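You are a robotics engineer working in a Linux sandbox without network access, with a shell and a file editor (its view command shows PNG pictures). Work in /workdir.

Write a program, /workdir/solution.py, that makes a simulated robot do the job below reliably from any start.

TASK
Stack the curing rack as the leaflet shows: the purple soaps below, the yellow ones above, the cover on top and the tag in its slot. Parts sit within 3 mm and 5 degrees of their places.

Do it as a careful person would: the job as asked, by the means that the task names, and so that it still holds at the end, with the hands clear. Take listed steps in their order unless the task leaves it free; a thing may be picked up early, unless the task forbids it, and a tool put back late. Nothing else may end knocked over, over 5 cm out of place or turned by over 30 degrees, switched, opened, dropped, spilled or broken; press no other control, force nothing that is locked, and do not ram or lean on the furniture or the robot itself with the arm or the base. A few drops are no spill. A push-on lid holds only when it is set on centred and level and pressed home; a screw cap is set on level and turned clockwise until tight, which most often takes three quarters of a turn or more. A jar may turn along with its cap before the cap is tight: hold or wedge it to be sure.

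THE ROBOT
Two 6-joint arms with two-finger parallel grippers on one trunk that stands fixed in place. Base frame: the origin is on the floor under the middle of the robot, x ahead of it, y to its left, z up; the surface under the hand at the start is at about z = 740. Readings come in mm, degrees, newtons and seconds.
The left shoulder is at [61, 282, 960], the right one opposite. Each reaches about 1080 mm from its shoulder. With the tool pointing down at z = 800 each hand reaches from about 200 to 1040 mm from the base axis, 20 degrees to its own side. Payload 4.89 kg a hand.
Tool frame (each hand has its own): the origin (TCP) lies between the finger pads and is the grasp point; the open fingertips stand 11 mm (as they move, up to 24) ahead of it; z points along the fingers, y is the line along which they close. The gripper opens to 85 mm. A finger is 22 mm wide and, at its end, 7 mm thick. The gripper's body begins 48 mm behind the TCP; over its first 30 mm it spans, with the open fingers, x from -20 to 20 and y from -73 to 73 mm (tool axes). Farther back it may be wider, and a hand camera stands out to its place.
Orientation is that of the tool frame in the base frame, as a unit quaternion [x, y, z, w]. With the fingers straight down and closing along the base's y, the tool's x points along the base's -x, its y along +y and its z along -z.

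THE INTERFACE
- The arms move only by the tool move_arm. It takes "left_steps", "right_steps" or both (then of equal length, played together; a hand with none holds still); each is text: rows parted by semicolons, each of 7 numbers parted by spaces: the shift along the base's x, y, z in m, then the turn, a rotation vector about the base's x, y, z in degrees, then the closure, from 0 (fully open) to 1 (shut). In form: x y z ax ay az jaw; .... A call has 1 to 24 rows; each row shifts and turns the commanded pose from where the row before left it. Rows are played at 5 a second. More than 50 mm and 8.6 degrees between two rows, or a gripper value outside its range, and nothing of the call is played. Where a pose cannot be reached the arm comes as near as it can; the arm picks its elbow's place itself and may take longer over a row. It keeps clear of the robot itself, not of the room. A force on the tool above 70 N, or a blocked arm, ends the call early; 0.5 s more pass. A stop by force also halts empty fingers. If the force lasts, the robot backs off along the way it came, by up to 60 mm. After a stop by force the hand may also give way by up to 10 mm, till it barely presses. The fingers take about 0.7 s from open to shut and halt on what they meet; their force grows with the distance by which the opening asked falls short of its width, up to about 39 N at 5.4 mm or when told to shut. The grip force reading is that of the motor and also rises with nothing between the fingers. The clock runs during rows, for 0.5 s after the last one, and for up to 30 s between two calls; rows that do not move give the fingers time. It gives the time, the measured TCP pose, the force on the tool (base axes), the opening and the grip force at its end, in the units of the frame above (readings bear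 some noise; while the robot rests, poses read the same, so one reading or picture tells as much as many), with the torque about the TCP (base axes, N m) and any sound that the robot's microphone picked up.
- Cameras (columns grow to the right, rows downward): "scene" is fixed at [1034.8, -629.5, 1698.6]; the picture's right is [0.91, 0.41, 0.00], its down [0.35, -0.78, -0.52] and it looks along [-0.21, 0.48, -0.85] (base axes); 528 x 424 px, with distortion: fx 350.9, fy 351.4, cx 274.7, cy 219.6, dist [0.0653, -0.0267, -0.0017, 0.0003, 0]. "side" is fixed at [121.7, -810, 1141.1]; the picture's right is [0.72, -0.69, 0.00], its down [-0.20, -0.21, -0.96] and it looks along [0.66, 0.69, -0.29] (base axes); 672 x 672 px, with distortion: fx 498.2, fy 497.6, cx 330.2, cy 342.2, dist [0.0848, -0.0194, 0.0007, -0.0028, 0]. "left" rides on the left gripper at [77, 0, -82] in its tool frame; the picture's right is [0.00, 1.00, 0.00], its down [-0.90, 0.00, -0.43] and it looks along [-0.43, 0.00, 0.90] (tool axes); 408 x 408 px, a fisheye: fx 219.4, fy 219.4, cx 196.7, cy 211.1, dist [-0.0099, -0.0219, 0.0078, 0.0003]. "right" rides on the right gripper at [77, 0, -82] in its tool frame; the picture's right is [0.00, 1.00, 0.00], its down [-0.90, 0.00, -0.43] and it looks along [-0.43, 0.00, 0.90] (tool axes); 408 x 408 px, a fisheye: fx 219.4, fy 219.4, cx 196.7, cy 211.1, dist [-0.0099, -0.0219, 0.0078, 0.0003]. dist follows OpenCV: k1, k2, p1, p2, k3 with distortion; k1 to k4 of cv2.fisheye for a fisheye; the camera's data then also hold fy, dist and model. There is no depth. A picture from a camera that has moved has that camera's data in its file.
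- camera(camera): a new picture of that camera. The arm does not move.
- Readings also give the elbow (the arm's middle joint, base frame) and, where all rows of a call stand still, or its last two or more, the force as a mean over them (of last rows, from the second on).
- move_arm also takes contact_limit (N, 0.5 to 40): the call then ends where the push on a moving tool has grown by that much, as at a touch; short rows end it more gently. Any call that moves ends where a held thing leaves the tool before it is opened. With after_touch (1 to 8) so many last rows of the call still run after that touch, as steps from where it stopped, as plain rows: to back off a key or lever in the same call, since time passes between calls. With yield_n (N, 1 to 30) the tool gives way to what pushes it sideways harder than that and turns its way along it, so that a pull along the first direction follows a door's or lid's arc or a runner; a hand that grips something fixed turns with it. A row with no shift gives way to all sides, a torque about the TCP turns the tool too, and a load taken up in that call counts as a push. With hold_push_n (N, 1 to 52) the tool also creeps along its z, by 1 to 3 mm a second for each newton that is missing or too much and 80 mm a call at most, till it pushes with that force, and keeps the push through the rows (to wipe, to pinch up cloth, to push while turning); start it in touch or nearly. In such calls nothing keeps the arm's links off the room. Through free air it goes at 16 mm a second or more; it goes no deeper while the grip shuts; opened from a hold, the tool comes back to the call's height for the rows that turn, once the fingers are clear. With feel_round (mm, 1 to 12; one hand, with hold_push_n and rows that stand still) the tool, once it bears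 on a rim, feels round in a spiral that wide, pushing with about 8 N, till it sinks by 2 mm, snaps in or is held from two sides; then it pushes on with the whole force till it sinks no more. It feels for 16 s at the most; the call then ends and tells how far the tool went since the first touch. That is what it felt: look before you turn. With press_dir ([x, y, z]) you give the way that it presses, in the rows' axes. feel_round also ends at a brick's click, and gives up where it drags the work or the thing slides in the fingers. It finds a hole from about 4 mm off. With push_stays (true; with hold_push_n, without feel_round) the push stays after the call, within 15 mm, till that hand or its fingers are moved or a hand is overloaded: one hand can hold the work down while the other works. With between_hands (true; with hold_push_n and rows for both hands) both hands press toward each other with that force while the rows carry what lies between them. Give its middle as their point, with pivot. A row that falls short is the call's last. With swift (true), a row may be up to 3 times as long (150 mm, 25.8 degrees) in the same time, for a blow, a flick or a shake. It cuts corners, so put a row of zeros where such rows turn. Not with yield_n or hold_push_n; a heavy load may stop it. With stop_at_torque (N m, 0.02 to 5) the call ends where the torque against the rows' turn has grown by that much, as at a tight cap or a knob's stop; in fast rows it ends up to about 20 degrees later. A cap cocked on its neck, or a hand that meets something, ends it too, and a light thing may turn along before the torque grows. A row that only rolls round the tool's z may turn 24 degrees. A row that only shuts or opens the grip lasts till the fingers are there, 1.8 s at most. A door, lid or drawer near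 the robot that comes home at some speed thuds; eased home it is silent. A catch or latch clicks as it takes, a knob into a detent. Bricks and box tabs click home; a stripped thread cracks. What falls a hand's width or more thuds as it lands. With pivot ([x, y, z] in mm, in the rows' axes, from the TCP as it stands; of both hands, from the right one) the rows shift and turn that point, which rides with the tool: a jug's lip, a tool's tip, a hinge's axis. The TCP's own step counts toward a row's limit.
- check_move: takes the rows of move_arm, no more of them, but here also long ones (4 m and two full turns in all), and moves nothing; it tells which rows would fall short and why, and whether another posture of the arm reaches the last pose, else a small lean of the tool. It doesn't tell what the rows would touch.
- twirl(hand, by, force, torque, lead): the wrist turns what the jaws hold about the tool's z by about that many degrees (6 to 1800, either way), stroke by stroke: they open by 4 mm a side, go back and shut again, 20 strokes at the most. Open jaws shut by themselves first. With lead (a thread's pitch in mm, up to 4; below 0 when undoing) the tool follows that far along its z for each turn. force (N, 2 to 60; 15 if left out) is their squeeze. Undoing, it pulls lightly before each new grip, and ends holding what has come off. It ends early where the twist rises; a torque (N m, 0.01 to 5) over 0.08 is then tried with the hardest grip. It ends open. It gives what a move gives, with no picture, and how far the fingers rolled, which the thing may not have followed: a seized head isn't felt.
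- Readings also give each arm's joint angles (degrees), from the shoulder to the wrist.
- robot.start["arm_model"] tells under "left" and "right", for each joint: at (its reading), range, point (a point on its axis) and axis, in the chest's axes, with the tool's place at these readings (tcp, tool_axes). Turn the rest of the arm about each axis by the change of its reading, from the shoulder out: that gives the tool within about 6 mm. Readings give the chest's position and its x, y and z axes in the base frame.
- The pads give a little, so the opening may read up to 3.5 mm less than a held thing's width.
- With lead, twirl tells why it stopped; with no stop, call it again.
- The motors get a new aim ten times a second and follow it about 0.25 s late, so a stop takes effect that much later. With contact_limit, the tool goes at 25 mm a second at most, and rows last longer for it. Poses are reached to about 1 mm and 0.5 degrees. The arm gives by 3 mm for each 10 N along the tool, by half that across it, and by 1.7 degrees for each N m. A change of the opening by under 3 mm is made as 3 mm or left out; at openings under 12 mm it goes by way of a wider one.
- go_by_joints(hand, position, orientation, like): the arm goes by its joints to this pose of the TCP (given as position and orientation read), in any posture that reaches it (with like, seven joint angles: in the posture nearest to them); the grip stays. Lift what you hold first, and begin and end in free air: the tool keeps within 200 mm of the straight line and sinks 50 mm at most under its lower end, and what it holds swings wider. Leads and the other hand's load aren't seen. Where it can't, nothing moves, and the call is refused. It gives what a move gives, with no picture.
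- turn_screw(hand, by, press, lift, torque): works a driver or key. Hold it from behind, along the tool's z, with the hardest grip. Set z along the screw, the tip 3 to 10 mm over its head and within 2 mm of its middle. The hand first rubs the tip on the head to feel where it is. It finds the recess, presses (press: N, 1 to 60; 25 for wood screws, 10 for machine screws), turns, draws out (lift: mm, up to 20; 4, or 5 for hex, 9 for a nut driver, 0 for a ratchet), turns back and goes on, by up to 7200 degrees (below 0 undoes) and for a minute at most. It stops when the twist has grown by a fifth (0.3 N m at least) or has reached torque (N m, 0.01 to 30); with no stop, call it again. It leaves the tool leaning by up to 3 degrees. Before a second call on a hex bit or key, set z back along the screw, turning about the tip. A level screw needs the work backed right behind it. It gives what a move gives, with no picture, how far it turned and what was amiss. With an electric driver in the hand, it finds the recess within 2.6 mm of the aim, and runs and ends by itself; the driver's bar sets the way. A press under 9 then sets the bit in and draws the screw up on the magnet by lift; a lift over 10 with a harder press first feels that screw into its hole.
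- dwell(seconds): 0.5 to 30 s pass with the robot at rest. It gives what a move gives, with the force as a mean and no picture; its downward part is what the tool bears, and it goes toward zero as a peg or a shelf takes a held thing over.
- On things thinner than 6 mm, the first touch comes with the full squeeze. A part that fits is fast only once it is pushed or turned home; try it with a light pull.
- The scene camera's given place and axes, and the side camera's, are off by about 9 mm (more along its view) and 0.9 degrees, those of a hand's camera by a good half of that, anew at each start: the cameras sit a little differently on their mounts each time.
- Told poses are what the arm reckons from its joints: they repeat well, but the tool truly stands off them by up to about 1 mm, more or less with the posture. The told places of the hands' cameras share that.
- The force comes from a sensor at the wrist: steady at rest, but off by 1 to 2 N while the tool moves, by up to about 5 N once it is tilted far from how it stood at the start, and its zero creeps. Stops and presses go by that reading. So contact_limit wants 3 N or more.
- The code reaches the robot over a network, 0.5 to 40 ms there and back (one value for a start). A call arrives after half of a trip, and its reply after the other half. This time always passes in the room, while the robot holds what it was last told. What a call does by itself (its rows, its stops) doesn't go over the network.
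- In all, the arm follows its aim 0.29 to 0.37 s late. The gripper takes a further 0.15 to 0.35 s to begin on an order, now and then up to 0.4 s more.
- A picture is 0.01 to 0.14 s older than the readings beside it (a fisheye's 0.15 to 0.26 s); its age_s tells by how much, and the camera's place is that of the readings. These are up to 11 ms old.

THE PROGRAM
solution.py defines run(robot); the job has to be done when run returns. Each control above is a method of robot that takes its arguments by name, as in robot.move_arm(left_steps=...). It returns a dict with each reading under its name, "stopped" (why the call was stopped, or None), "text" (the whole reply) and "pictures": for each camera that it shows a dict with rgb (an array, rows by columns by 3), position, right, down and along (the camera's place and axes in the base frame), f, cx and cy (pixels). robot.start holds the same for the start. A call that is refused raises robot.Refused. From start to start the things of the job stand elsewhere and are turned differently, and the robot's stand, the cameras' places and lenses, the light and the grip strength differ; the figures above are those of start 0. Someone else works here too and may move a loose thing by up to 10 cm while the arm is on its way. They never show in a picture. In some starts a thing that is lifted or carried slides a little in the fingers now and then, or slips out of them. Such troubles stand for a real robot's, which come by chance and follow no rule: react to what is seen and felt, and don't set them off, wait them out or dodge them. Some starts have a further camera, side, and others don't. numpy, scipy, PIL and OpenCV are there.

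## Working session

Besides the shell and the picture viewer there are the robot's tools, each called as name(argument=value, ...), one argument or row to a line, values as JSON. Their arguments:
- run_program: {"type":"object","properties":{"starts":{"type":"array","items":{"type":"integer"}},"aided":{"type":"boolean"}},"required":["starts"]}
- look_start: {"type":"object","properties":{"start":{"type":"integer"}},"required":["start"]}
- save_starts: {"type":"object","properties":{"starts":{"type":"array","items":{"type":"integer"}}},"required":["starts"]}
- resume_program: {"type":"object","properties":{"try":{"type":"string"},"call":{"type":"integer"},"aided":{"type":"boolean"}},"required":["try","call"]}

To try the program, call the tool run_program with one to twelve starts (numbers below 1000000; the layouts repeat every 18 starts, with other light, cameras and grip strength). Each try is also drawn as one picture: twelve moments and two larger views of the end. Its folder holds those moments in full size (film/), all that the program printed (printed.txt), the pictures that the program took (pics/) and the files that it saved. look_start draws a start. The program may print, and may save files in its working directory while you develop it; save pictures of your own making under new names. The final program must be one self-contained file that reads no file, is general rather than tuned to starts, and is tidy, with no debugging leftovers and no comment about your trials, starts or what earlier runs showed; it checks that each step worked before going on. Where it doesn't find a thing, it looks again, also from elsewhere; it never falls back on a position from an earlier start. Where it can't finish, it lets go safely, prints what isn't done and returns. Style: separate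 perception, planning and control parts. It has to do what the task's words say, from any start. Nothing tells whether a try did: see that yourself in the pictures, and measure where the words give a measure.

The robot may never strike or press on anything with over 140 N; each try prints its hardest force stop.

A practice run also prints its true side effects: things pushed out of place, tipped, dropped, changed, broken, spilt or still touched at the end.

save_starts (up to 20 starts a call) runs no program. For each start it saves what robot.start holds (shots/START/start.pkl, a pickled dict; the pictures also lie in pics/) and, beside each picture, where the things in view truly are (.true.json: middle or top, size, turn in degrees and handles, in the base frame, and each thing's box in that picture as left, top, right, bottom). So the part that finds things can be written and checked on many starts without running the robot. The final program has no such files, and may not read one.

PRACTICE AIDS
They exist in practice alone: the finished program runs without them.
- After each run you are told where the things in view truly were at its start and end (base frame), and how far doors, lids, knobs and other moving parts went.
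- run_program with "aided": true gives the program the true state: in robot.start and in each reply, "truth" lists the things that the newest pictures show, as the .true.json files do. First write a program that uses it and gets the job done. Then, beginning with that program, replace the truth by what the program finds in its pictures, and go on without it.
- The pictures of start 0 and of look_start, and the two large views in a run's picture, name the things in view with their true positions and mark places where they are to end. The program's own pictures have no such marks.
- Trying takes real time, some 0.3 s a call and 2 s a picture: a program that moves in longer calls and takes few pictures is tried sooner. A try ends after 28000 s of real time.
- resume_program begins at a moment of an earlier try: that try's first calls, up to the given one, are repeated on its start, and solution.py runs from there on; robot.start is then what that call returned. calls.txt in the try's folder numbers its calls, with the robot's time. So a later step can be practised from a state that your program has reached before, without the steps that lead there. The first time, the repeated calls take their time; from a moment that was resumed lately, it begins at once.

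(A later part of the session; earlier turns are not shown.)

run_program(
  starts=[56,58,60,61,63,64,65,66,67],
)

```text
start 56: the program ran to its end; ended at 648 s after 297 calls; force stops 0; side effects: none; picture: runs/030_start56/film.png
truly, at the start (base frame, mm): curing rack base middle [588.0, 474.0, 766.0], turned -45.0 degrees; fresh lavender soap middle [436.0, 576.0, 778.0], turned -42.0 degrees; rack post middle [433.0, 454.0, 795.0], turned -45.0 degrees; fresh lavender soap middle [242.0, 603.0, 762.0], turned -174.0 degrees; rack post middle [395.0, 493.0, 795.0], turned -45.0 degrees; fresh lavender soap middle [411.0, 654.0, 762.0], turned -139.0 degrees; rack post middle [356.0, 532.0, 795.0], turned -45.0 degrees; fresh lavender soap middle [309.0, 762.0, 762.0], turned 156.0 degrees; rack post middle [317.0, 571.0, 795.0], turned -45.0 degrees; fresh lemongrass soap middle [689.0, 320.0, 778.0], turned -42.0 degrees; rack post middle [567.0, 319.0, 795.0], turned -45.0 degrees; fresh lemongrass soap middle [732.0, 278.0, 778.0], turned -47.0 degrees; rack post middle [606.0, 280.0, 795.0], turned -45.0 degrees; fresh lemongrass soap middle [701.0, 117.0, 761.0], turned -135.0 degrees; rack post middle [645.0, 241.0, 795.0], turned -45.0 degrees; fresh lemongrass soap middle [839.0, 221.0, 762.0], turned -139.0 degrees
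truly, at the end (base frame, mm): curing rack base middle [592.0, 468.0, 766.0], turned -44.0 degrees; fresh lavender soap middle [436.0, 576.0, 778.0], turned -42.0 degrees; rack post middle [433.0, 454.0, 795.0], turned -45.0 degrees; fresh lavender soap middle [242.0, 603.0, 762.0], turned -174.0 degrees; rack post middle [395.0, 493.0, 795.0], turned -45.0 degrees; fresh lavender soap middle [411.0, 654.0, 762.0], turned -139.0 degrees; rack post middle [356.0, 532.0, 795.0], turned -45.0 degrees; fresh lavender soap middle [309.0, 762.0, 762.0], turned 154.0 degrees; rack post middle [317.0, 571.0, 795.0], turned -45.0 degrees; fresh lemongrass soap middle [689.0, 320.0, 778.0], turned -42.0 degrees; rack post middle [567.0, 319.0, 795.0], turned -45.0 degrees; fresh lemongrass soap middle [732.0, 278.0, 778.0], turned -47.0 degrees; rack post middle [606.0, 280.0, 795.0], turned -45.0 degrees; fresh lemongrass soap middle [701.0, 116.0, 761.0], turned -135.0 degrees; rack post middle [645.0, 241.0, 795.0], turned -45.0 degrees; fresh lemongrass soap middle [839.0, 221.0, 762.0], turned -139.0 degrees
[9] Trouble: the left arm was stopped on its way: it fell short.
[135] Trouble: the tag does not go in.
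[185] Trouble: the left arm was stopped on its way: it fell short.
[222] Trouble: the left arm was stopped on its way: it fell short.
[259] Trouble: the left arm was stopped on its way: it fell short.
[296] Trouble: the left arm was stopped on its way: it fell short.
[297] Trouble: the left arm was stopped on its way: it fell short.
[297] Not done: tag, purple soap 1, purple soap 2, purple soap 3, purple soap 4, lower post 1, lower post 2, lower post 3, lower post 4, tray, yellow soap 1, yellow soap 2, yellow soap 3, yellow soap 4, upper post 1, upper post 2, upper post 3, upper post 4, cover.

start 58: the program ran to its end; ended at 1264 s after 509 calls; force stops 0; side effects: none; picture: runs/030_start58/film.png
truly, at the start (base frame, mm): curing rack base middle [738.0, -21.0, 766.0], turned -82.0 degrees; fresh lavender soap middle [594.0, 353.0, 762.0], turned 177.0 degrees; rack post middle [630.0, 80.0, 795.0], turned -90.0 degrees; fresh lavender soap middle [718.0, 225.0, 778.0], turned -92.0 degrees; rack post middle [630.0, 135.0, 795.0], turned -90.0 degrees; fresh lavender soap middle [718.0, 285.0, 778.0], turned -89.0 degrees; rack post middle [630.0, 190.0, 795.0], turned -90.0 degrees; fresh lavender soap middle [718.0, 345.0, 778.0], turned -93.0 degrees; rack post middle [630.0, 245.0, 795.0], turned -90.0 degrees; fresh lemongrass soap middle [718.0, -195.0, 778.0], turned -87.0 degrees; rack post middle [630.0, -110.0, 795.0], turned -90.0 degrees; fresh lemongrass soap middle [719.0, -242.0, 762.0], turned 170.0 degrees; rack post middle [630.0, -165.0, 795.0], turned -90.0 degrees; fresh lemongrass soap middle [718.0, -315.0, 778.0], turned -89.0 degrees; rack post middle [630.0, -220.0, 795.0], turned -90.0 degrees; fresh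 lemongrass soap middle [667.0, -407.0, 762.0], turned -72.0 degrees
truly, at the end (base frame, mm): curing rack base middle [738.0, -21.0, 766.0], turned -82.0 degrees; fresh lavender soap middle [750.0, -93.0, 800.0], turned 98.0 degrees; rack post middle [669.0, 88.0, 818.0], turned -97.0 degrees; fresh lavender soap middle [729.0, 50.0, 800.0], turned -82.0 degrees; rack post middle [776.0, 103.0, 818.0], turned -67.0 degrees; fresh lavender soap middle [742.0, -45.0, 800.0], turned -82.0 degrees; rack post middle [670.0, 87.0, 912.0], turned -112.0 degrees; fresh lavender soap middle [735.0, 2.0, 800.0], turned -82.0 degrees; rack post middle [776.0, 102.0, 912.0], turned -97.0 degrees; fresh lemongrass soap middle [744.0, -45.0, 894.0], turned -81.0 degrees; rack post middle [809.0, -131.0, 818.0], turned -97.0 degrees; fresh lemongrass soap middle [737.0, 2.0, 894.0], turned -82.0 degrees; rack post middle [703.0, -145.0, 818.0], turned -96.0 degrees; fresh lemongrass soap middle [749.0, -93.0, 894.0], turned -82.0 degrees; rack post middle [703.0, -146.0, 912.0], turned -113.0 degrees; fresh lemongrass soap middle [730.0, 50.0, 894.0], turned -83.0 degrees
[509] The rack is stacked.

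start 60: the program ran to its end; ended at 1657 s after 678 calls; force stops 0; side effects: none; picture: runs/030_start60/film.png
truly, at the start (base frame, mm): curing rack base middle [856.0, -16.0, 766.0], turned -92.0 degrees; fresh lavender soap middle [737.0, 316.0, 762.0], turned -147.0 degrees; rack post middle [735.0, 83.0, 795.0], turned -92.0 degrees; fresh lavender soap middle [844.0, 165.0, 762.0], turned 177.0 degrees; rack post middle [737.0, 138.0, 795.0], turned -92.0 degrees; fresh lavender soap middle [832.0, 274.0, 762.0], turned 177.0 degrees; rack post middle [738.0, 193.0, 795.0], turned -92.0 degrees; fresh lavender soap middle [824.0, 398.0, 762.0], turned 104.0 degrees; rack post middle [740.0, 248.0, 795.0], turned -92.0 degrees; fresh lemongrass soap middle [814.0, -195.0, 778.0], turned -89.0 degrees; rack post middle [728.0, -107.0, 795.0], turned -92.0 degrees; fresh lemongrass soap middle [812.0, -255.0, 778.0], turned -94.0 degrees; rack post middle [727.0, -162.0, 795.0], turned -92.0 degrees; fresh lemongrass soap middle [698.0, -370.0, 762.0], turned -160.0 degrees; rack post middle [725.0, -217.0, 795.0], turned -92.0 degrees; fresh lemongrass soap middle [838.0, -377.0, 762.0], turned 177.0 degrees
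truly, at the end (base frame, mm): curing rack base middle [855.0, -16.0, 766.0], turned -92.0 degrees; fresh lavender soap middle [858.0, 56.0, 800.0], turned 88.0 degrees; rack post middle [806.0, 104.0, 818.0], turned -77.0 degrees; fresh lavender soap middle [856.0, 8.0, 800.0], turned 88.0 degrees; rack post middle [914.0, 100.0, 818.0], turned -120.0 degrees; fresh lavender soap middle [855.0, -39.0, 800.0], turned 88.0 degrees; rack post middle [806.0, 104.0, 912.0], turned -77.0 degrees; fresh lavender soap middle [854.0, -88.0, 800.0], turned 88.0 degrees; rack post middle [914.0, 101.0, 912.0], turned -108.0 degrees; fresh lemongrass soap middle [855.0, -40.0, 894.0], turned -92.0 degrees; rack post middle [799.0, -132.0, 818.0], turned -108.0 degrees; fresh lemongrass soap middle [854.0, -88.0, 894.0], turned -92.0 degrees; rack post middle [907.0, -135.0, 818.0], turned -63.0 degrees; fresh lemongrass soap middle [858.0, 57.0, 894.0], turned -92.0 degrees; rack post middle [798.0, -132.0, 912.0], turned -108.0 degrees; fresh lemongrass soap middle [857.0, 9.0, 894.0], turned 88.0 degrees
[341] Trouble: the tray slipped out of the fingers.
[593] Trouble: the post slipped out of the fingers.
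[678] The rack is stacked.

start 61: the program ran to its end; ended at 1601 s after 633 calls; force stops 0; side effects: none; picture: runs/030_start61/film.png
truly, at the start (base frame, mm): curing rack base middle [754.0, 35.0, 766.0], turned -90.0 degrees; fresh lavender soap middle [721.0, 197.0, 778.0], turned -99.0 degrees; rack post middle [630.0, 130.0, 795.0], turned -90.0 degrees; fresh lavender soap middle [715.0, 262.0, 762.0], turned -174.0 degrees; rack post middle [630.0, 185.0, 795.0], turned -90.0 degrees; fresh lavender soap middle [718.0, 335.0, 778.0], turned -89.0 degrees; rack post middle [630.0, 240.0, 795.0], turned -90.0 degrees; fresh lavender soap middle [743.0, 438.0, 762.0], turned 102.0 degrees; rack post middle [630.0, 295.0, 795.0], turned -90.0 degrees; fresh lemongrass soap middle [677.0, -327.0, 762.0], turned -174.0 degrees; rack post middle [630.0, -60.0, 795.0], turned -90.0 degrees; fresh lemongrass soap middle [701.0, -185.0, 762.0], turned -174.0 degrees; rack post middle [630.0, -115.0, 795.0], turned -90.0 degrees; fresh lemongrass soap middle [585.0, -314.0, 761.0], turned -180.0 degrees; rack post middle [630.0, -170.0, 795.0], turned -90.0 degrees; fresh lemongrass soap middle [729.0, -399.0, 761.0], turned -90.0 degrees
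truly, at the end (base frame, mm): curing rack base middle [754.0, 35.0, 766.0], turned -90.0 degrees; fresh lavender soap middle [755.0, 59.0, 800.0], turned -90.0 degrees; rack post middle [701.0, 153.0, 818.0], turned -90.0 degrees; fresh lavender soap middle [754.0, 10.0, 800.0], turned -90.0 degrees; rack post middle [809.0, 153.0, 818.0], turned -74.0 degrees; fresh lavender soap middle [755.0, 108.0, 800.0], turned -90.0 degrees; rack post middle [700.0, 153.0, 912.0], turned -73.0 degrees; fresh lavender soap middle [755.0, -38.0, 800.0], turned -90.0 degrees; rack post middle [809.0, 153.0, 912.0], turned -101.0 degrees; fresh lemongrass soap middle [754.0, 59.0, 894.0], turned -90.0 degrees; rack post middle [701.0, -83.0, 818.0], turned -89.0 degrees; fresh lemongrass soap middle [755.0, 108.0, 894.0], turned -90.0 degrees; rack post middle [809.0, -83.0, 818.0], turned -107.0 degrees; fresh lemongrass soap middle [753.0, 12.0, 894.0], turned -90.0 degrees; rack post middle [700.0, -83.0, 912.0], turned -90.0 degrees; fresh lemongrass soap middle [754.0, -38.0, 894.0], turned -90.0 degrees
[555] Trouble: the cover is not where it was.
[633] The rack is stacked.

start 63: the program ran to its end; ended at 1579 s after 629 calls; force stops 0; side effects: none; picture: runs/030_start63/film.png
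truly, at the start (base frame, mm): curing rack base middle [838.0, -28.0, 766.0], turned -90.0 degrees; fresh lavender soap middle [781.0, 260.0, 762.0], turned 176.0 degrees; rack post middle [714.0, 68.0, 795.0], turned -90.0 degrees; fresh lavender soap middle [753.0, 412.0, 760.0], turned 90.0 degrees; rack post middle [714.0, 123.0, 795.0], turned -90.0 degrees; fresh lavender soap middle [822.0, 405.0, 762.0], turned 90.0 degrees; rack post middle [715.0, 178.0, 795.0], turned -90.0 degrees; fresh lavender soap middle [804.0, 332.0, 778.0], turned -93.0 degrees; rack post middle [715.0, 233.0, 795.0], turned -90.0 degrees; fresh lemongrass soap middle [800.0, -208.0, 778.0], turned -87.0 degrees; rack post middle [713.0, -122.0, 795.0], turned -90.0 degrees; fresh lemongrass soap middle [800.0, -268.0, 778.0], turned -92.0 degrees; rack post middle [712.0, -177.0, 795.0], turned -90.0 degrees; fresh lemongrass soap middle [745.0, -446.0, 762.0], turned -95.0 degrees; rack post middle [712.0, -232.0, 795.0], turned -90.0 degrees; fresh lemongrass soap middle [728.0, -358.0, 762.0], turned 176.0 degrees
truly, at the end (base frame, mm): curing rack base middle [838.0, -27.0, 766.0], turned -90.0 degrees; fresh lavender soap middle [839.0, -52.0, 800.0], turned 89.0 degrees; rack post middle [786.0, 91.0, 818.0], turned -76.0 degrees; fresh lavender soap middle [840.0, -3.0, 800.0], turned 90.0 degrees; rack post middle [893.0, 91.0, 818.0], turned -121.0 degrees; fresh lavender soap middle [839.0, -100.0, 800.0], turned -90.0 degrees; rack post middle [786.0, 91.0, 912.0], turned -76.0 degrees; fresh lavender soap middle [839.0, 45.0, 800.0], turned -90.0 degrees; rack post middle [894.0, 90.0, 912.0], turned -107.0 degrees; fresh lemongrass soap middle [839.0,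 -52.0, 894.0], turned -91.0 degrees; rack post middle [784.0, -145.0, 818.0], turned -106.0 degrees; fresh lemongrass soap middle [837.0, -99.0, 894.0], turned -90.0 degrees; rack post middle [891.0, -146.0, 818.0], turned -61.0 degrees; fresh lemongrass soap middle [841.0, 44.0, 894.0], turned -91.0 degrees; rack post middle [783.0, -145.0, 912.0], turned -106.0 degrees; fresh lemongrass soap middle [840.0, -3.0, 894.0], turned -90.0 degrees
[64] Trouble: the tag is not where it was.
[629] The rack is stacked.

start 64: the program ran to its end; ended at 1581 s after 633 calls; force stops 0; side effects: none; picture: runs/030_start64/film.png
truly, at the start (base frame, mm): curing rack base middle [804.0, 35.0, 766.0], turned -90.0 degrees; fresh lavender soap middle [652.0, 393.0, 762.0], turned -166.0 degrees; rack post middle [680.0, 130.0, 795.0], turned -90.0 degrees; fresh lavender soap middle [794.0, 254.0, 762.0], turned -178.0 degrees; rack post middle [680.0, 185.0, 795.0], turned -90.0 degrees; fresh lavender soap middle [768.0, 335.0, 778.0], turned -89.0 degrees; rack post middle [680.0, 240.0, 795.0], turned -90.0 degrees; fresh lavender soap middle [792.0, 429.0, 762.0], turned 99.0 degrees; rack post middle [680.0, 295.0, 795.0], turned -90.0 degrees; fresh lemongrass soap middle [768.0, -145.0, 778.0], turned -87.0 degrees; rack post middle [680.0, -60.0, 795.0], turned -90.0 degrees; fresh lemongrass soap middle [734.0, -231.0, 762.0], turned -178.0 degrees; rack post middle [680.0, -115.0, 795.0], turned -90.0 degrees; fresh lemongrass soap middle [666.0, -343.0, 762.0], turned 175.0 degrees; rack post middle [680.0, -170.0, 795.0], turned -90.0 degrees; fresh lemongrass soap middle [768.0, -376.0, 762.0], turned -86.0 degrees
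truly, at the end (base frame, mm): curing rack base middle [805.0, 35.0, 766.0], turned -90.0 degrees; fresh lavender soap middle [806.0, 59.0, 800.0], turned 91.0 degrees; rack post middle [752.0, 153.0, 818.0], turned -75.0 degrees; fresh lavender soap middle [807.0, 11.0, 800.0], turned 90.0 degrees; rack post middle [860.0, 153.0, 818.0], turned -75.0 degrees; fresh lavender soap middle [806.0, 107.0, 800.0], turned -90.0 degrees; rack post middle [753.0, 154.0, 912.0], turned -75.0 degrees; fresh lavender soap middle [806.0, -37.0, 800.0], turned -90.0 degrees; rack post middle [860.0, 153.0, 912.0], turned -105.0 degrees; fresh lemongrass soap middle [807.0, -37.0, 894.0], turned -90.0 degrees; rack post middle [752.0, -82.0, 818.0], turned -90.0 degrees; fresh lemongrass soap middle [807.0, 11.0, 894.0], turned -90.0 degrees; rack post middle [859.0, -83.0, 818.0], turned -105.0 degrees; fresh lemongrass soap middle [808.0, 106.0, 894.0], turned -90.0 degrees; rack post middle [752.0, -83.0, 912.0], turned -106.0 degrees; fresh lemongrass soap middle [807.0, 58.0, 894.0], turned -90.0 degrees
[61] Trouble: the tag is not where it was.
[633] The rack is stacked.

start 65: the program ran to its end; ended at 1375 s after 545 calls; force stops 0; side effects: none; picture: runs/030_start65/film.png
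truly, at the start (base frame, mm): curing rack base middle [854.0, 35.0, 766.0], turned -90.0 degrees; fresh lavender soap middle [797.0, 241.0, 762.0], turned 178.0 degrees; rack post middle [730.0, 130.0, 795.0], turned -90.0 degrees; fresh lavender soap middle [705.0, 394.0, 762.0], turned 163.0 degrees; rack post middle [730.0, 185.0, 795.0], turned -90.0 degrees; fresh lavender soap middle [805.0, 363.0, 762.0], turned 178.0 degrees; rack post middle [730.0, 240.0, 795.0], turned -90.0 degrees; fresh lavender soap middle [820.0, 461.0, 762.0], turned 104.0 degrees; rack post middle [730.0, 295.0, 795.0], turned -90.0 degrees; fresh lemongrass soap middle [706.0, -316.0, 762.0], turned 173.0 degrees; rack post middle [730.0, -60.0, 795.0], turned -90.0 degrees; fresh lemongrass soap middle [754.0, -384.0, 762.0], turned -92.0 degrees; rack post middle [730.0, -115.0, 795.0], turned -90.0 degrees; fresh lemongrass soap middle [818.0, -265.0, 778.0], turned -89.0 degrees; rack post middle [730.0, -170.0, 795.0], turned -90.0 degrees; fresh lemongrass soap middle [685.0, -73.0, 761.0], turned -180.0 degrees
truly, at the end (base frame, mm): curing rack base middle [854.0, 35.0, 766.0], turned -90.0 degrees; fresh lavender soap middle [854.0, 12.0, 800.0], turned 90.0 degrees; rack post middle [800.0, 153.0, 818.0], turned -76.0 degrees; fresh lavender soap middle [854.0, -38.0, 800.0], turned 90.0 degrees; rack post middle [908.0, 153.0, 818.0], turned -120.0 degrees; fresh lavender soap middle [854.0, 60.0, 800.0], turned 90.0 degrees; rack post middle [801.0, 152.0, 912.0], turned -76.0 degrees; fresh lavender soap middle [854.0, 107.0, 800.0], turned 90.0 degrees; rack post middle [908.0, 152.0, 912.0], turned -106.0 degrees; fresh lemongrass soap middle [853.0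, 10.0, 894.0], turned -90.0 degrees; rack post middle [800.0, -84.0, 818.0], turned -106.0 degrees; fresh lemongrass soap middle [853.0, 58.0, 894.0], turned -90.0 degrees; rack post middle [908.0, -83.0, 818.0], turned -61.0 degrees; fresh lemongrass soap middle [854.0, -38.0, 894.0], turned -90.0 degrees; rack post middle [800.0, -83.0, 912.0], turned -106.0 degrees; fresh lemongrass soap middle [853.0, 106.0, 894.0], turned -90.0 degrees
[545] The rack is stacked.

start 66: the program ran to its end; ended at 1778 s after 722 calls; force stops 0; side effects: none; picture: runs/030_start66/film.png
truly, at the start (base frame, mm): curing rack base middle [804.0, -50.0, 766.0], turned -91.0 degrees; fresh lavender soap middle [779.0, 173.0, 762.0], turned 176.0 degrees; rack post middle [680.0, 46.0, 795.0], turned -91.0 degrees; fresh lavender soap middle [638.0, 306.0, 761.0], turned 179.0 degrees; rack post middle [681.0, 101.0, 795.0], turned -91.0 degrees; fresh lavender soap middle [771.0, 250.0, 778.0], turned -90.0 degrees; rack post middle [682.0, 156.0, 795.0], turned -91.0 degrees; fresh lavender soap middle [780.0, 333.0, 762.0], turned 176.0 degrees; rack post middle [682.0, 211.0, 795.0], turned -91.0 degrees; fresh lemongrass soap middle [765.0, -230.0, 778.0], turned -88.0 degrees; rack post middle [678.0, -144.0, 795.0], turned -91.0 degrees; fresh lemongrass soap middle [665.0, -442.0, 762.0], turned -174.0 degrees; rack post middle [678.0, -199.0, 795.0], turned -91.0 degrees; fresh lemongrass soap middle [703.0, -357.0, 762.0], turned 176.0 degrees; rack post middle [677.0, -254.0, 795.0], turned -91.0 degrees; fresh lemongrass soap middle [776.0, -473.0, 762.0], turned -82.0 degrees
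truly, at the end (base frame, mm): curing rack base middle [804.0, -51.0, 766.0], turned -91.0 degrees; fresh lavender soap middle [803.0, -74.0, 800.0], turned 89.0 degrees; rack post middle [751.0, 68.0, 818.0], turned -92.0 degrees; fresh lavender soap middle [804.0, -27.0, 800.0], turned 89.0 degrees; rack post middle [859.0, 67.0, 818.0], turned -91.0 degrees; fresh lavender soap middle [805.0, 21.0, 800.0], turned -91.0 degrees; rack post middle [751.0, 68.0, 912.0], turned -75.0 degrees; fresh lavender soap middle [803.0, -123.0, 800.0], turned 89.0 degrees; rack post middle [859.0, 67.0, 912.0], turned -105.0 degrees; fresh lemongrass soap middle [802.0, -122.0, 894.0], turned -91.0 degrees; rack post middle [749.0, -168.0, 818.0], turned -105.0 degrees; fresh lemongrass soap middle [803.0, 22.0, 894.0], turned -91.0 degrees; rack post middle [857.0, -169.0, 818.0], turned -105.0 degrees; fresh lemongrass soap middle [803.0, -27.0, 894.0], turned -90.0 degrees; rack post middle [749.0, -168.0, 912.0], turned -106.0 degrees; fresh lemongrass soap middle [802.0, -75.0, 894.0], turned -90.0 degrees
[195] Trouble: the purple soap does not go in.
[605] Trouble: the cover slipped out of the fingers.
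[650] Trouble: the right arm was stopped on its way: stopped in row 15 (right hand): the held thing left the tool; the commanded pose is now the measured one.
[722] The rack is stacked.

start 67: the program ran to its end; ended at 1435 s after 565 calls; force stops 0; side effects: none; picture: runs/030_start67/film.png
truly, at the start (base frame, mm): curing rack base middle [809.0, 33.0, 766.0], turned -89.0 degrees; fresh lavender soap middle [654.0, 385.0, 762.0], turned -178.0 degrees; rack post middle [682.0, 125.0, 795.0], turned -89.0 degrees; fresh lavender soap middle [753.0, 211.0, 762.0], turned 172.0 degrees; rack post middle [681.0, 180.0, 795.0], turned -89.0 degrees; fresh lavender soap middle [763.0, 362.0, 762.0], turned 172.0 degrees; rack post middle [680.0, 235.0, 795.0], turned -89.0 degrees; fresh lavender soap middle [763.0, 461.0, 762.0], turned 91.0 degrees; rack post middle [678.0, 290.0, 795.0], turned -89.0 degrees; fresh lemongrass soap middle [777.0, -148.0, 778.0], turned -86.0 degrees; rack post middle [687.0, -65.0, 795.0], turned -89.0 degrees; fresh lemongrass soap middle [643.0, -257.0, 760.0], turned -179.0 degrees; rack post middle [688.0, -120.0, 795.0], turned -89.0 degrees; fresh lemongrass soap middle [773.0, -248.0, 762.0], turned 172.0 degrees; rack post middle [690.0, -175.0, 795.0], turned -89.0 degrees; fresh lemongrass soap middle [795.0, -362.0, 762.0], turned -76.0 degrees
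truly, at the end (base frame, mm): curing rack base middle [809.0, 33.0, 766.0], turned -89.0 degrees; fresh lavender soap middle [811.0, 58.0, 800.0], turned 92.0 degrees; rack post middle [753.0, 149.0, 818.0], turned -73.0 degrees; fresh lavender soap middle [809.0, 106.0, 800.0], turned 91.0 degrees; rack post middle [861.0, 153.0, 818.0], turned -74.0 degrees; fresh lavender soap middle [812.0, -39.0, 800.0], turned -89.0 degrees; rack post middle [753.0, 149.0, 912.0], turned -74.0 degrees; fresh lavender soap middle [811.0, 9.0, 800.0], turned 91.0 degrees; rack post middle [861.0, 152.0, 912.0], turned -104.0 degrees; fresh lemongrass soap middle [813.0, -40.0, 894.0], turned -89.0 degrees; rack post middle [759.0, -86.0, 818.0], turned -89.0 degrees; fresh lemongrass soap middle [811.0, 9.0, 894.0], turned 91.0 degrees; rack post middle [867.0, -84.0, 818.0], turned -59.0 degrees; fresh lemongrass soap middle [811.0, 56.0, 894.0], turned -89.0 degrees; rack post middle [759.0, -87.0, 912.0], turned -104.0 degrees; fresh lemongrass soap middle [809.0, 105.0, 894.0], turned -89.0 degrees
[565] The rack is stacked.
```

```bash
cd /workdir; cat dev/brief.sh; cut -c1-220 runs/030_start56/log.txt | grep -v '^review' | head -120; sed -n 1,14p runs/030_start56/calls.txt | cut -c1-400
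```

```text
#!/bin/bash
# brief log: moves, slides, failed lowers, troubles
for r in "$@"; do echo "== $r"; grep -E "^(move|!!!|stock|calib|end|   (lost|new|shifted|stop|sound))|SLID|False|gone\?" runs/$r/log.txt | sed -E 's/ +/ /g; s/\[ /[/g; s/ cpu[0-9]+//' | cut -c1-150; done
!!! [9] Trouble: the left arm was stopped on its way: it fell short.
   hand left [ 268.3  538.  1031.1] [ 0.43  0.13 -0.9 ] [-0.88  0.3  -0.37] 85.3 None
   hand right [ 556.9 -459.  1030.2] [-0.  0. -1.] [ 0.34  0.94 -0.  ] 85.3 None
calibrated 0.85 10 [ -2.96  -0.04 -12.85  -0.14   0.01   0.  ]
stock [49] v3-22 lacking {} stands 9
move [49] t186 tag [497. 382. 769.] tag left 2.0 [-0. -0. -1.] [ 0. -0. -1.] cpu0
     v23 tag: e0.84 c0.91 n108 [0.22 0.23 0.01] [ 0.   -0.    0.49]
     v24 tag: e0.71 c0.82 n116 [0.12 0.17 0.  ] [ 0.   -0.    0.07]
     v25 base: e0.82 c0.93 n659 [0.21 0.17 0.02] [ 0.   -0.   -0.01]
     v26 base: e0.81 c0.96 n638 [ 0.11  0.14 -0.01] [ 0.   -0.    0.03]
   lower [0. 0. 0.] False at [-0.01  0.26 11.7 ] [ 0.7 -0.4  0.6] w 2.1
     v27 base: e0.83 c0.82 n610 [-0.26 -0.2  -0.02] [ 0.   -0.   -0.01]
   lower [0. 0. 0.] False at [-0.26  0.31 11.82] [ 0.5 -0.6  0.6] w 2.1
   lower [-0.8  0.8 -0. ] False at [-1.13  1.28 11.73] [ 0.5 -0.3  0.3] w 2.1
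   lower [ 0.8 -0.8  0. ] False at [ 0.98 -0.46 11.83] [ 0.8 -0.3  0.8] w 2.1
   lower [-1.5  1.6 -0. ] False at [-1.98  1.84 11.73] [ 0.7 -0.3  0.9] w 2.1
   lower [ 1.5 -1.6  0. ] False at [ 1.84 -1.97 11.73] [0.5 0.1 0.8] w 2.1
   lower [-2.3  2.3 -0. ] False at [-2.13  2.06 11.73] [ 0.2 -0.4  1.2] w 2.1
   lower [ 2.3 -2.3  0. ] False at [ 2.88 -2.44 11.72] [ 0.8 -0.4  0.9] w 2.1
     v28 base: e0.80 c0.87 n618 [ 0.18 -1.52  0.01] [ 0.   -0.    0.17]
   lower [0. 0. 0.] False at [-0.13 -0.21 11.62] [ 0.7 -0.2  0.5] w 2.1
   lower [-3.1  3.1 -0. ] False at [-3.73  3.89 11.52] [ 0.8 -0.5  0.8] w 2.1
   lower [ 3.1 -3.1  0. ] False at [ 3.47 -3.41 11.62] [ 0.7 -0.3  0.7] w 2.1
   lower [-3.9  3.9 -0. ] False at [-4.26  4.05 11.82] [ 1.  -0.6  0.6] w 2.1
   lower [ 3.9 -3.9  0. ] False at [ 3.98 -4.03 11.62] [ 0.7 -0.4  1.3] w 2.1
   lower [-4.6  4.7 -0. ] False at [-4.53  4.29 11.62] [ 0.4 -0.4  1.2] w 2.1
   lower [ 4.6 -4.7  0. ] False at [ 4.45 -4.84 11.72] [ 0.1 -0.2  0.7] w 2.3
   lower [-5.4  5.5 -0. ] False at [-5.43  5.08 11.52] [ 1.  -0.6  0.4] w 2.3
   lower [ 5.4 -5.5  0. ] False at [ 5.57 -5.62 11.52] [ 0.6 -0.3  0.1] w 2.3
!!! [135] Trouble: the tag does not go in.
   hand left [553.3 424.  827.8] [ 0. -0. -1.] [ 0.71  0.71 -0.  ] 2.3 tag
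   hand right [ 556.9 -459.  1030.2] [-0.  0. -1.] [ 0.34  0.94 -0.  ] 85.3 None
   lower [0. 0. 0.] False at [ 0.31  0.57 11.4 ] [0.5 0.  0.8] w 2.1
   lower [-0.8  0.8 -0. ] False at [-0.37  0.83 11.4 ] [ 0.8 -0.7  1. ] w 2.1
   lower [ 0.8 -0.8  0. ] False at [ 1.02 -0.76 11.3 ] [ 0.6 -0.3  0.3] w 2.1
   lower [-1.6  1.6 -0. ] False at [-0.29  1.44 11.89] [ 4.1 -3.8 -0.2] w 2.1
   lower [ 1.6 -1.6  0. ] False at [ 0.43 -0.97 11.21] [-0.7  2.1  0.3] w 2.1
   lower [-2.3  2.3 -0. ] False at [-0.79  1.33 11.89] [ 3.5 -3.3  0.4] w 2.1
   lower [ 2.3 -2.3  0. ] False at [ 1.08 -1.45 11.81] [-2.9  3.1  0.5] w 2.1
   lower [0. 0. 0.] False at [ 1.04  0.2  11.79] [ 0.7 -0.9 -0.1] w 2.1
!!! [185] Trouble: the left arm was stopped on its way: it fell short.
   hand left [ 275.   520.7 1010.7] [ 0.4  -0.03 -0.91] [-0.9   0.18 -0.4 ] 85.3 None
   hand right [ 556.9 -459.  1030.2] [-0.  0. -1.] [ 0.34  0.94 -0.  ] 85.3 None
stock [213] v33-46 lacking {'tag': 1} stands 9
   shifted base [589. 472. 749.] [ 3.6 -3.9  0.1]
   lost tag [497. 382. 769.]
!!! [222] Trouble: the left arm was stopped on its way: it fell short.
   hand left [ 275.3  519.6 1010.1] [ 0.4  -0.04 -0.92] [-0.9   0.18 -0.4 ] 85.3 None
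   hand right [ 556.9 -459.  1030.2] [-0.  0. -1.] [ 0.34  0.94 -0.  ] 85.3 None
stock [250] v50-63 lacking {'tag': 1} stands 9
!!! [259] Trouble: the left arm was stopped on its way: it fell short.
   hand left [ 274.9  520.6 1010.4] [ 0.4  -0.04 -0.91] [-0.9   0.19 -0.4 ] 85.3 None
   hand right [ 556.9 -459.  1030.2] [-0.  0. -1.] [ 0.34  0.94 -0.  ] 85.3 None
stock [287] v67-80 lacking {'tag': 1} stands 9
!!! [296] Trouble: the left arm was stopped on its way: it fell short.
   hand left [ 275.7  519.8 1010.3] [ 0.4  -0.04 -0.92] [-0.9   0.18 -0.4 ] 85.3 None
   hand right [ 556.9 -459.  1030.2] [-0.  0. -1.] [ 0.34  0.94 -0.  ] 85.3 None
!!! [297] Trouble: the left arm was stopped on its way: it fell short.
!!! [297] Not done: tag, purple soap 1, purple soap 2, purple soap 3, purple soap 4, lower post 1, lower post 2, lower post 3, lower post 4, tray, yellow soap 1, yellow soap 2, yellow soap 3, yellow soap 4, upper post 1,
end 297 764
1 6.8 s move_arm
2 8.1 s move_arm
3 13.0 s move_arm
4 13.1 s camera
5 17.6 s move_arm
6 17.6 s camera
7 20.9 s move_arm
8 20.9 s camera
9 26.3 s move_arm
10 30.4 s move_arm
11 30.4 s camera
12 34.1 s move_arm
13 34.2 s camera
14 37.1 s move_arm
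```

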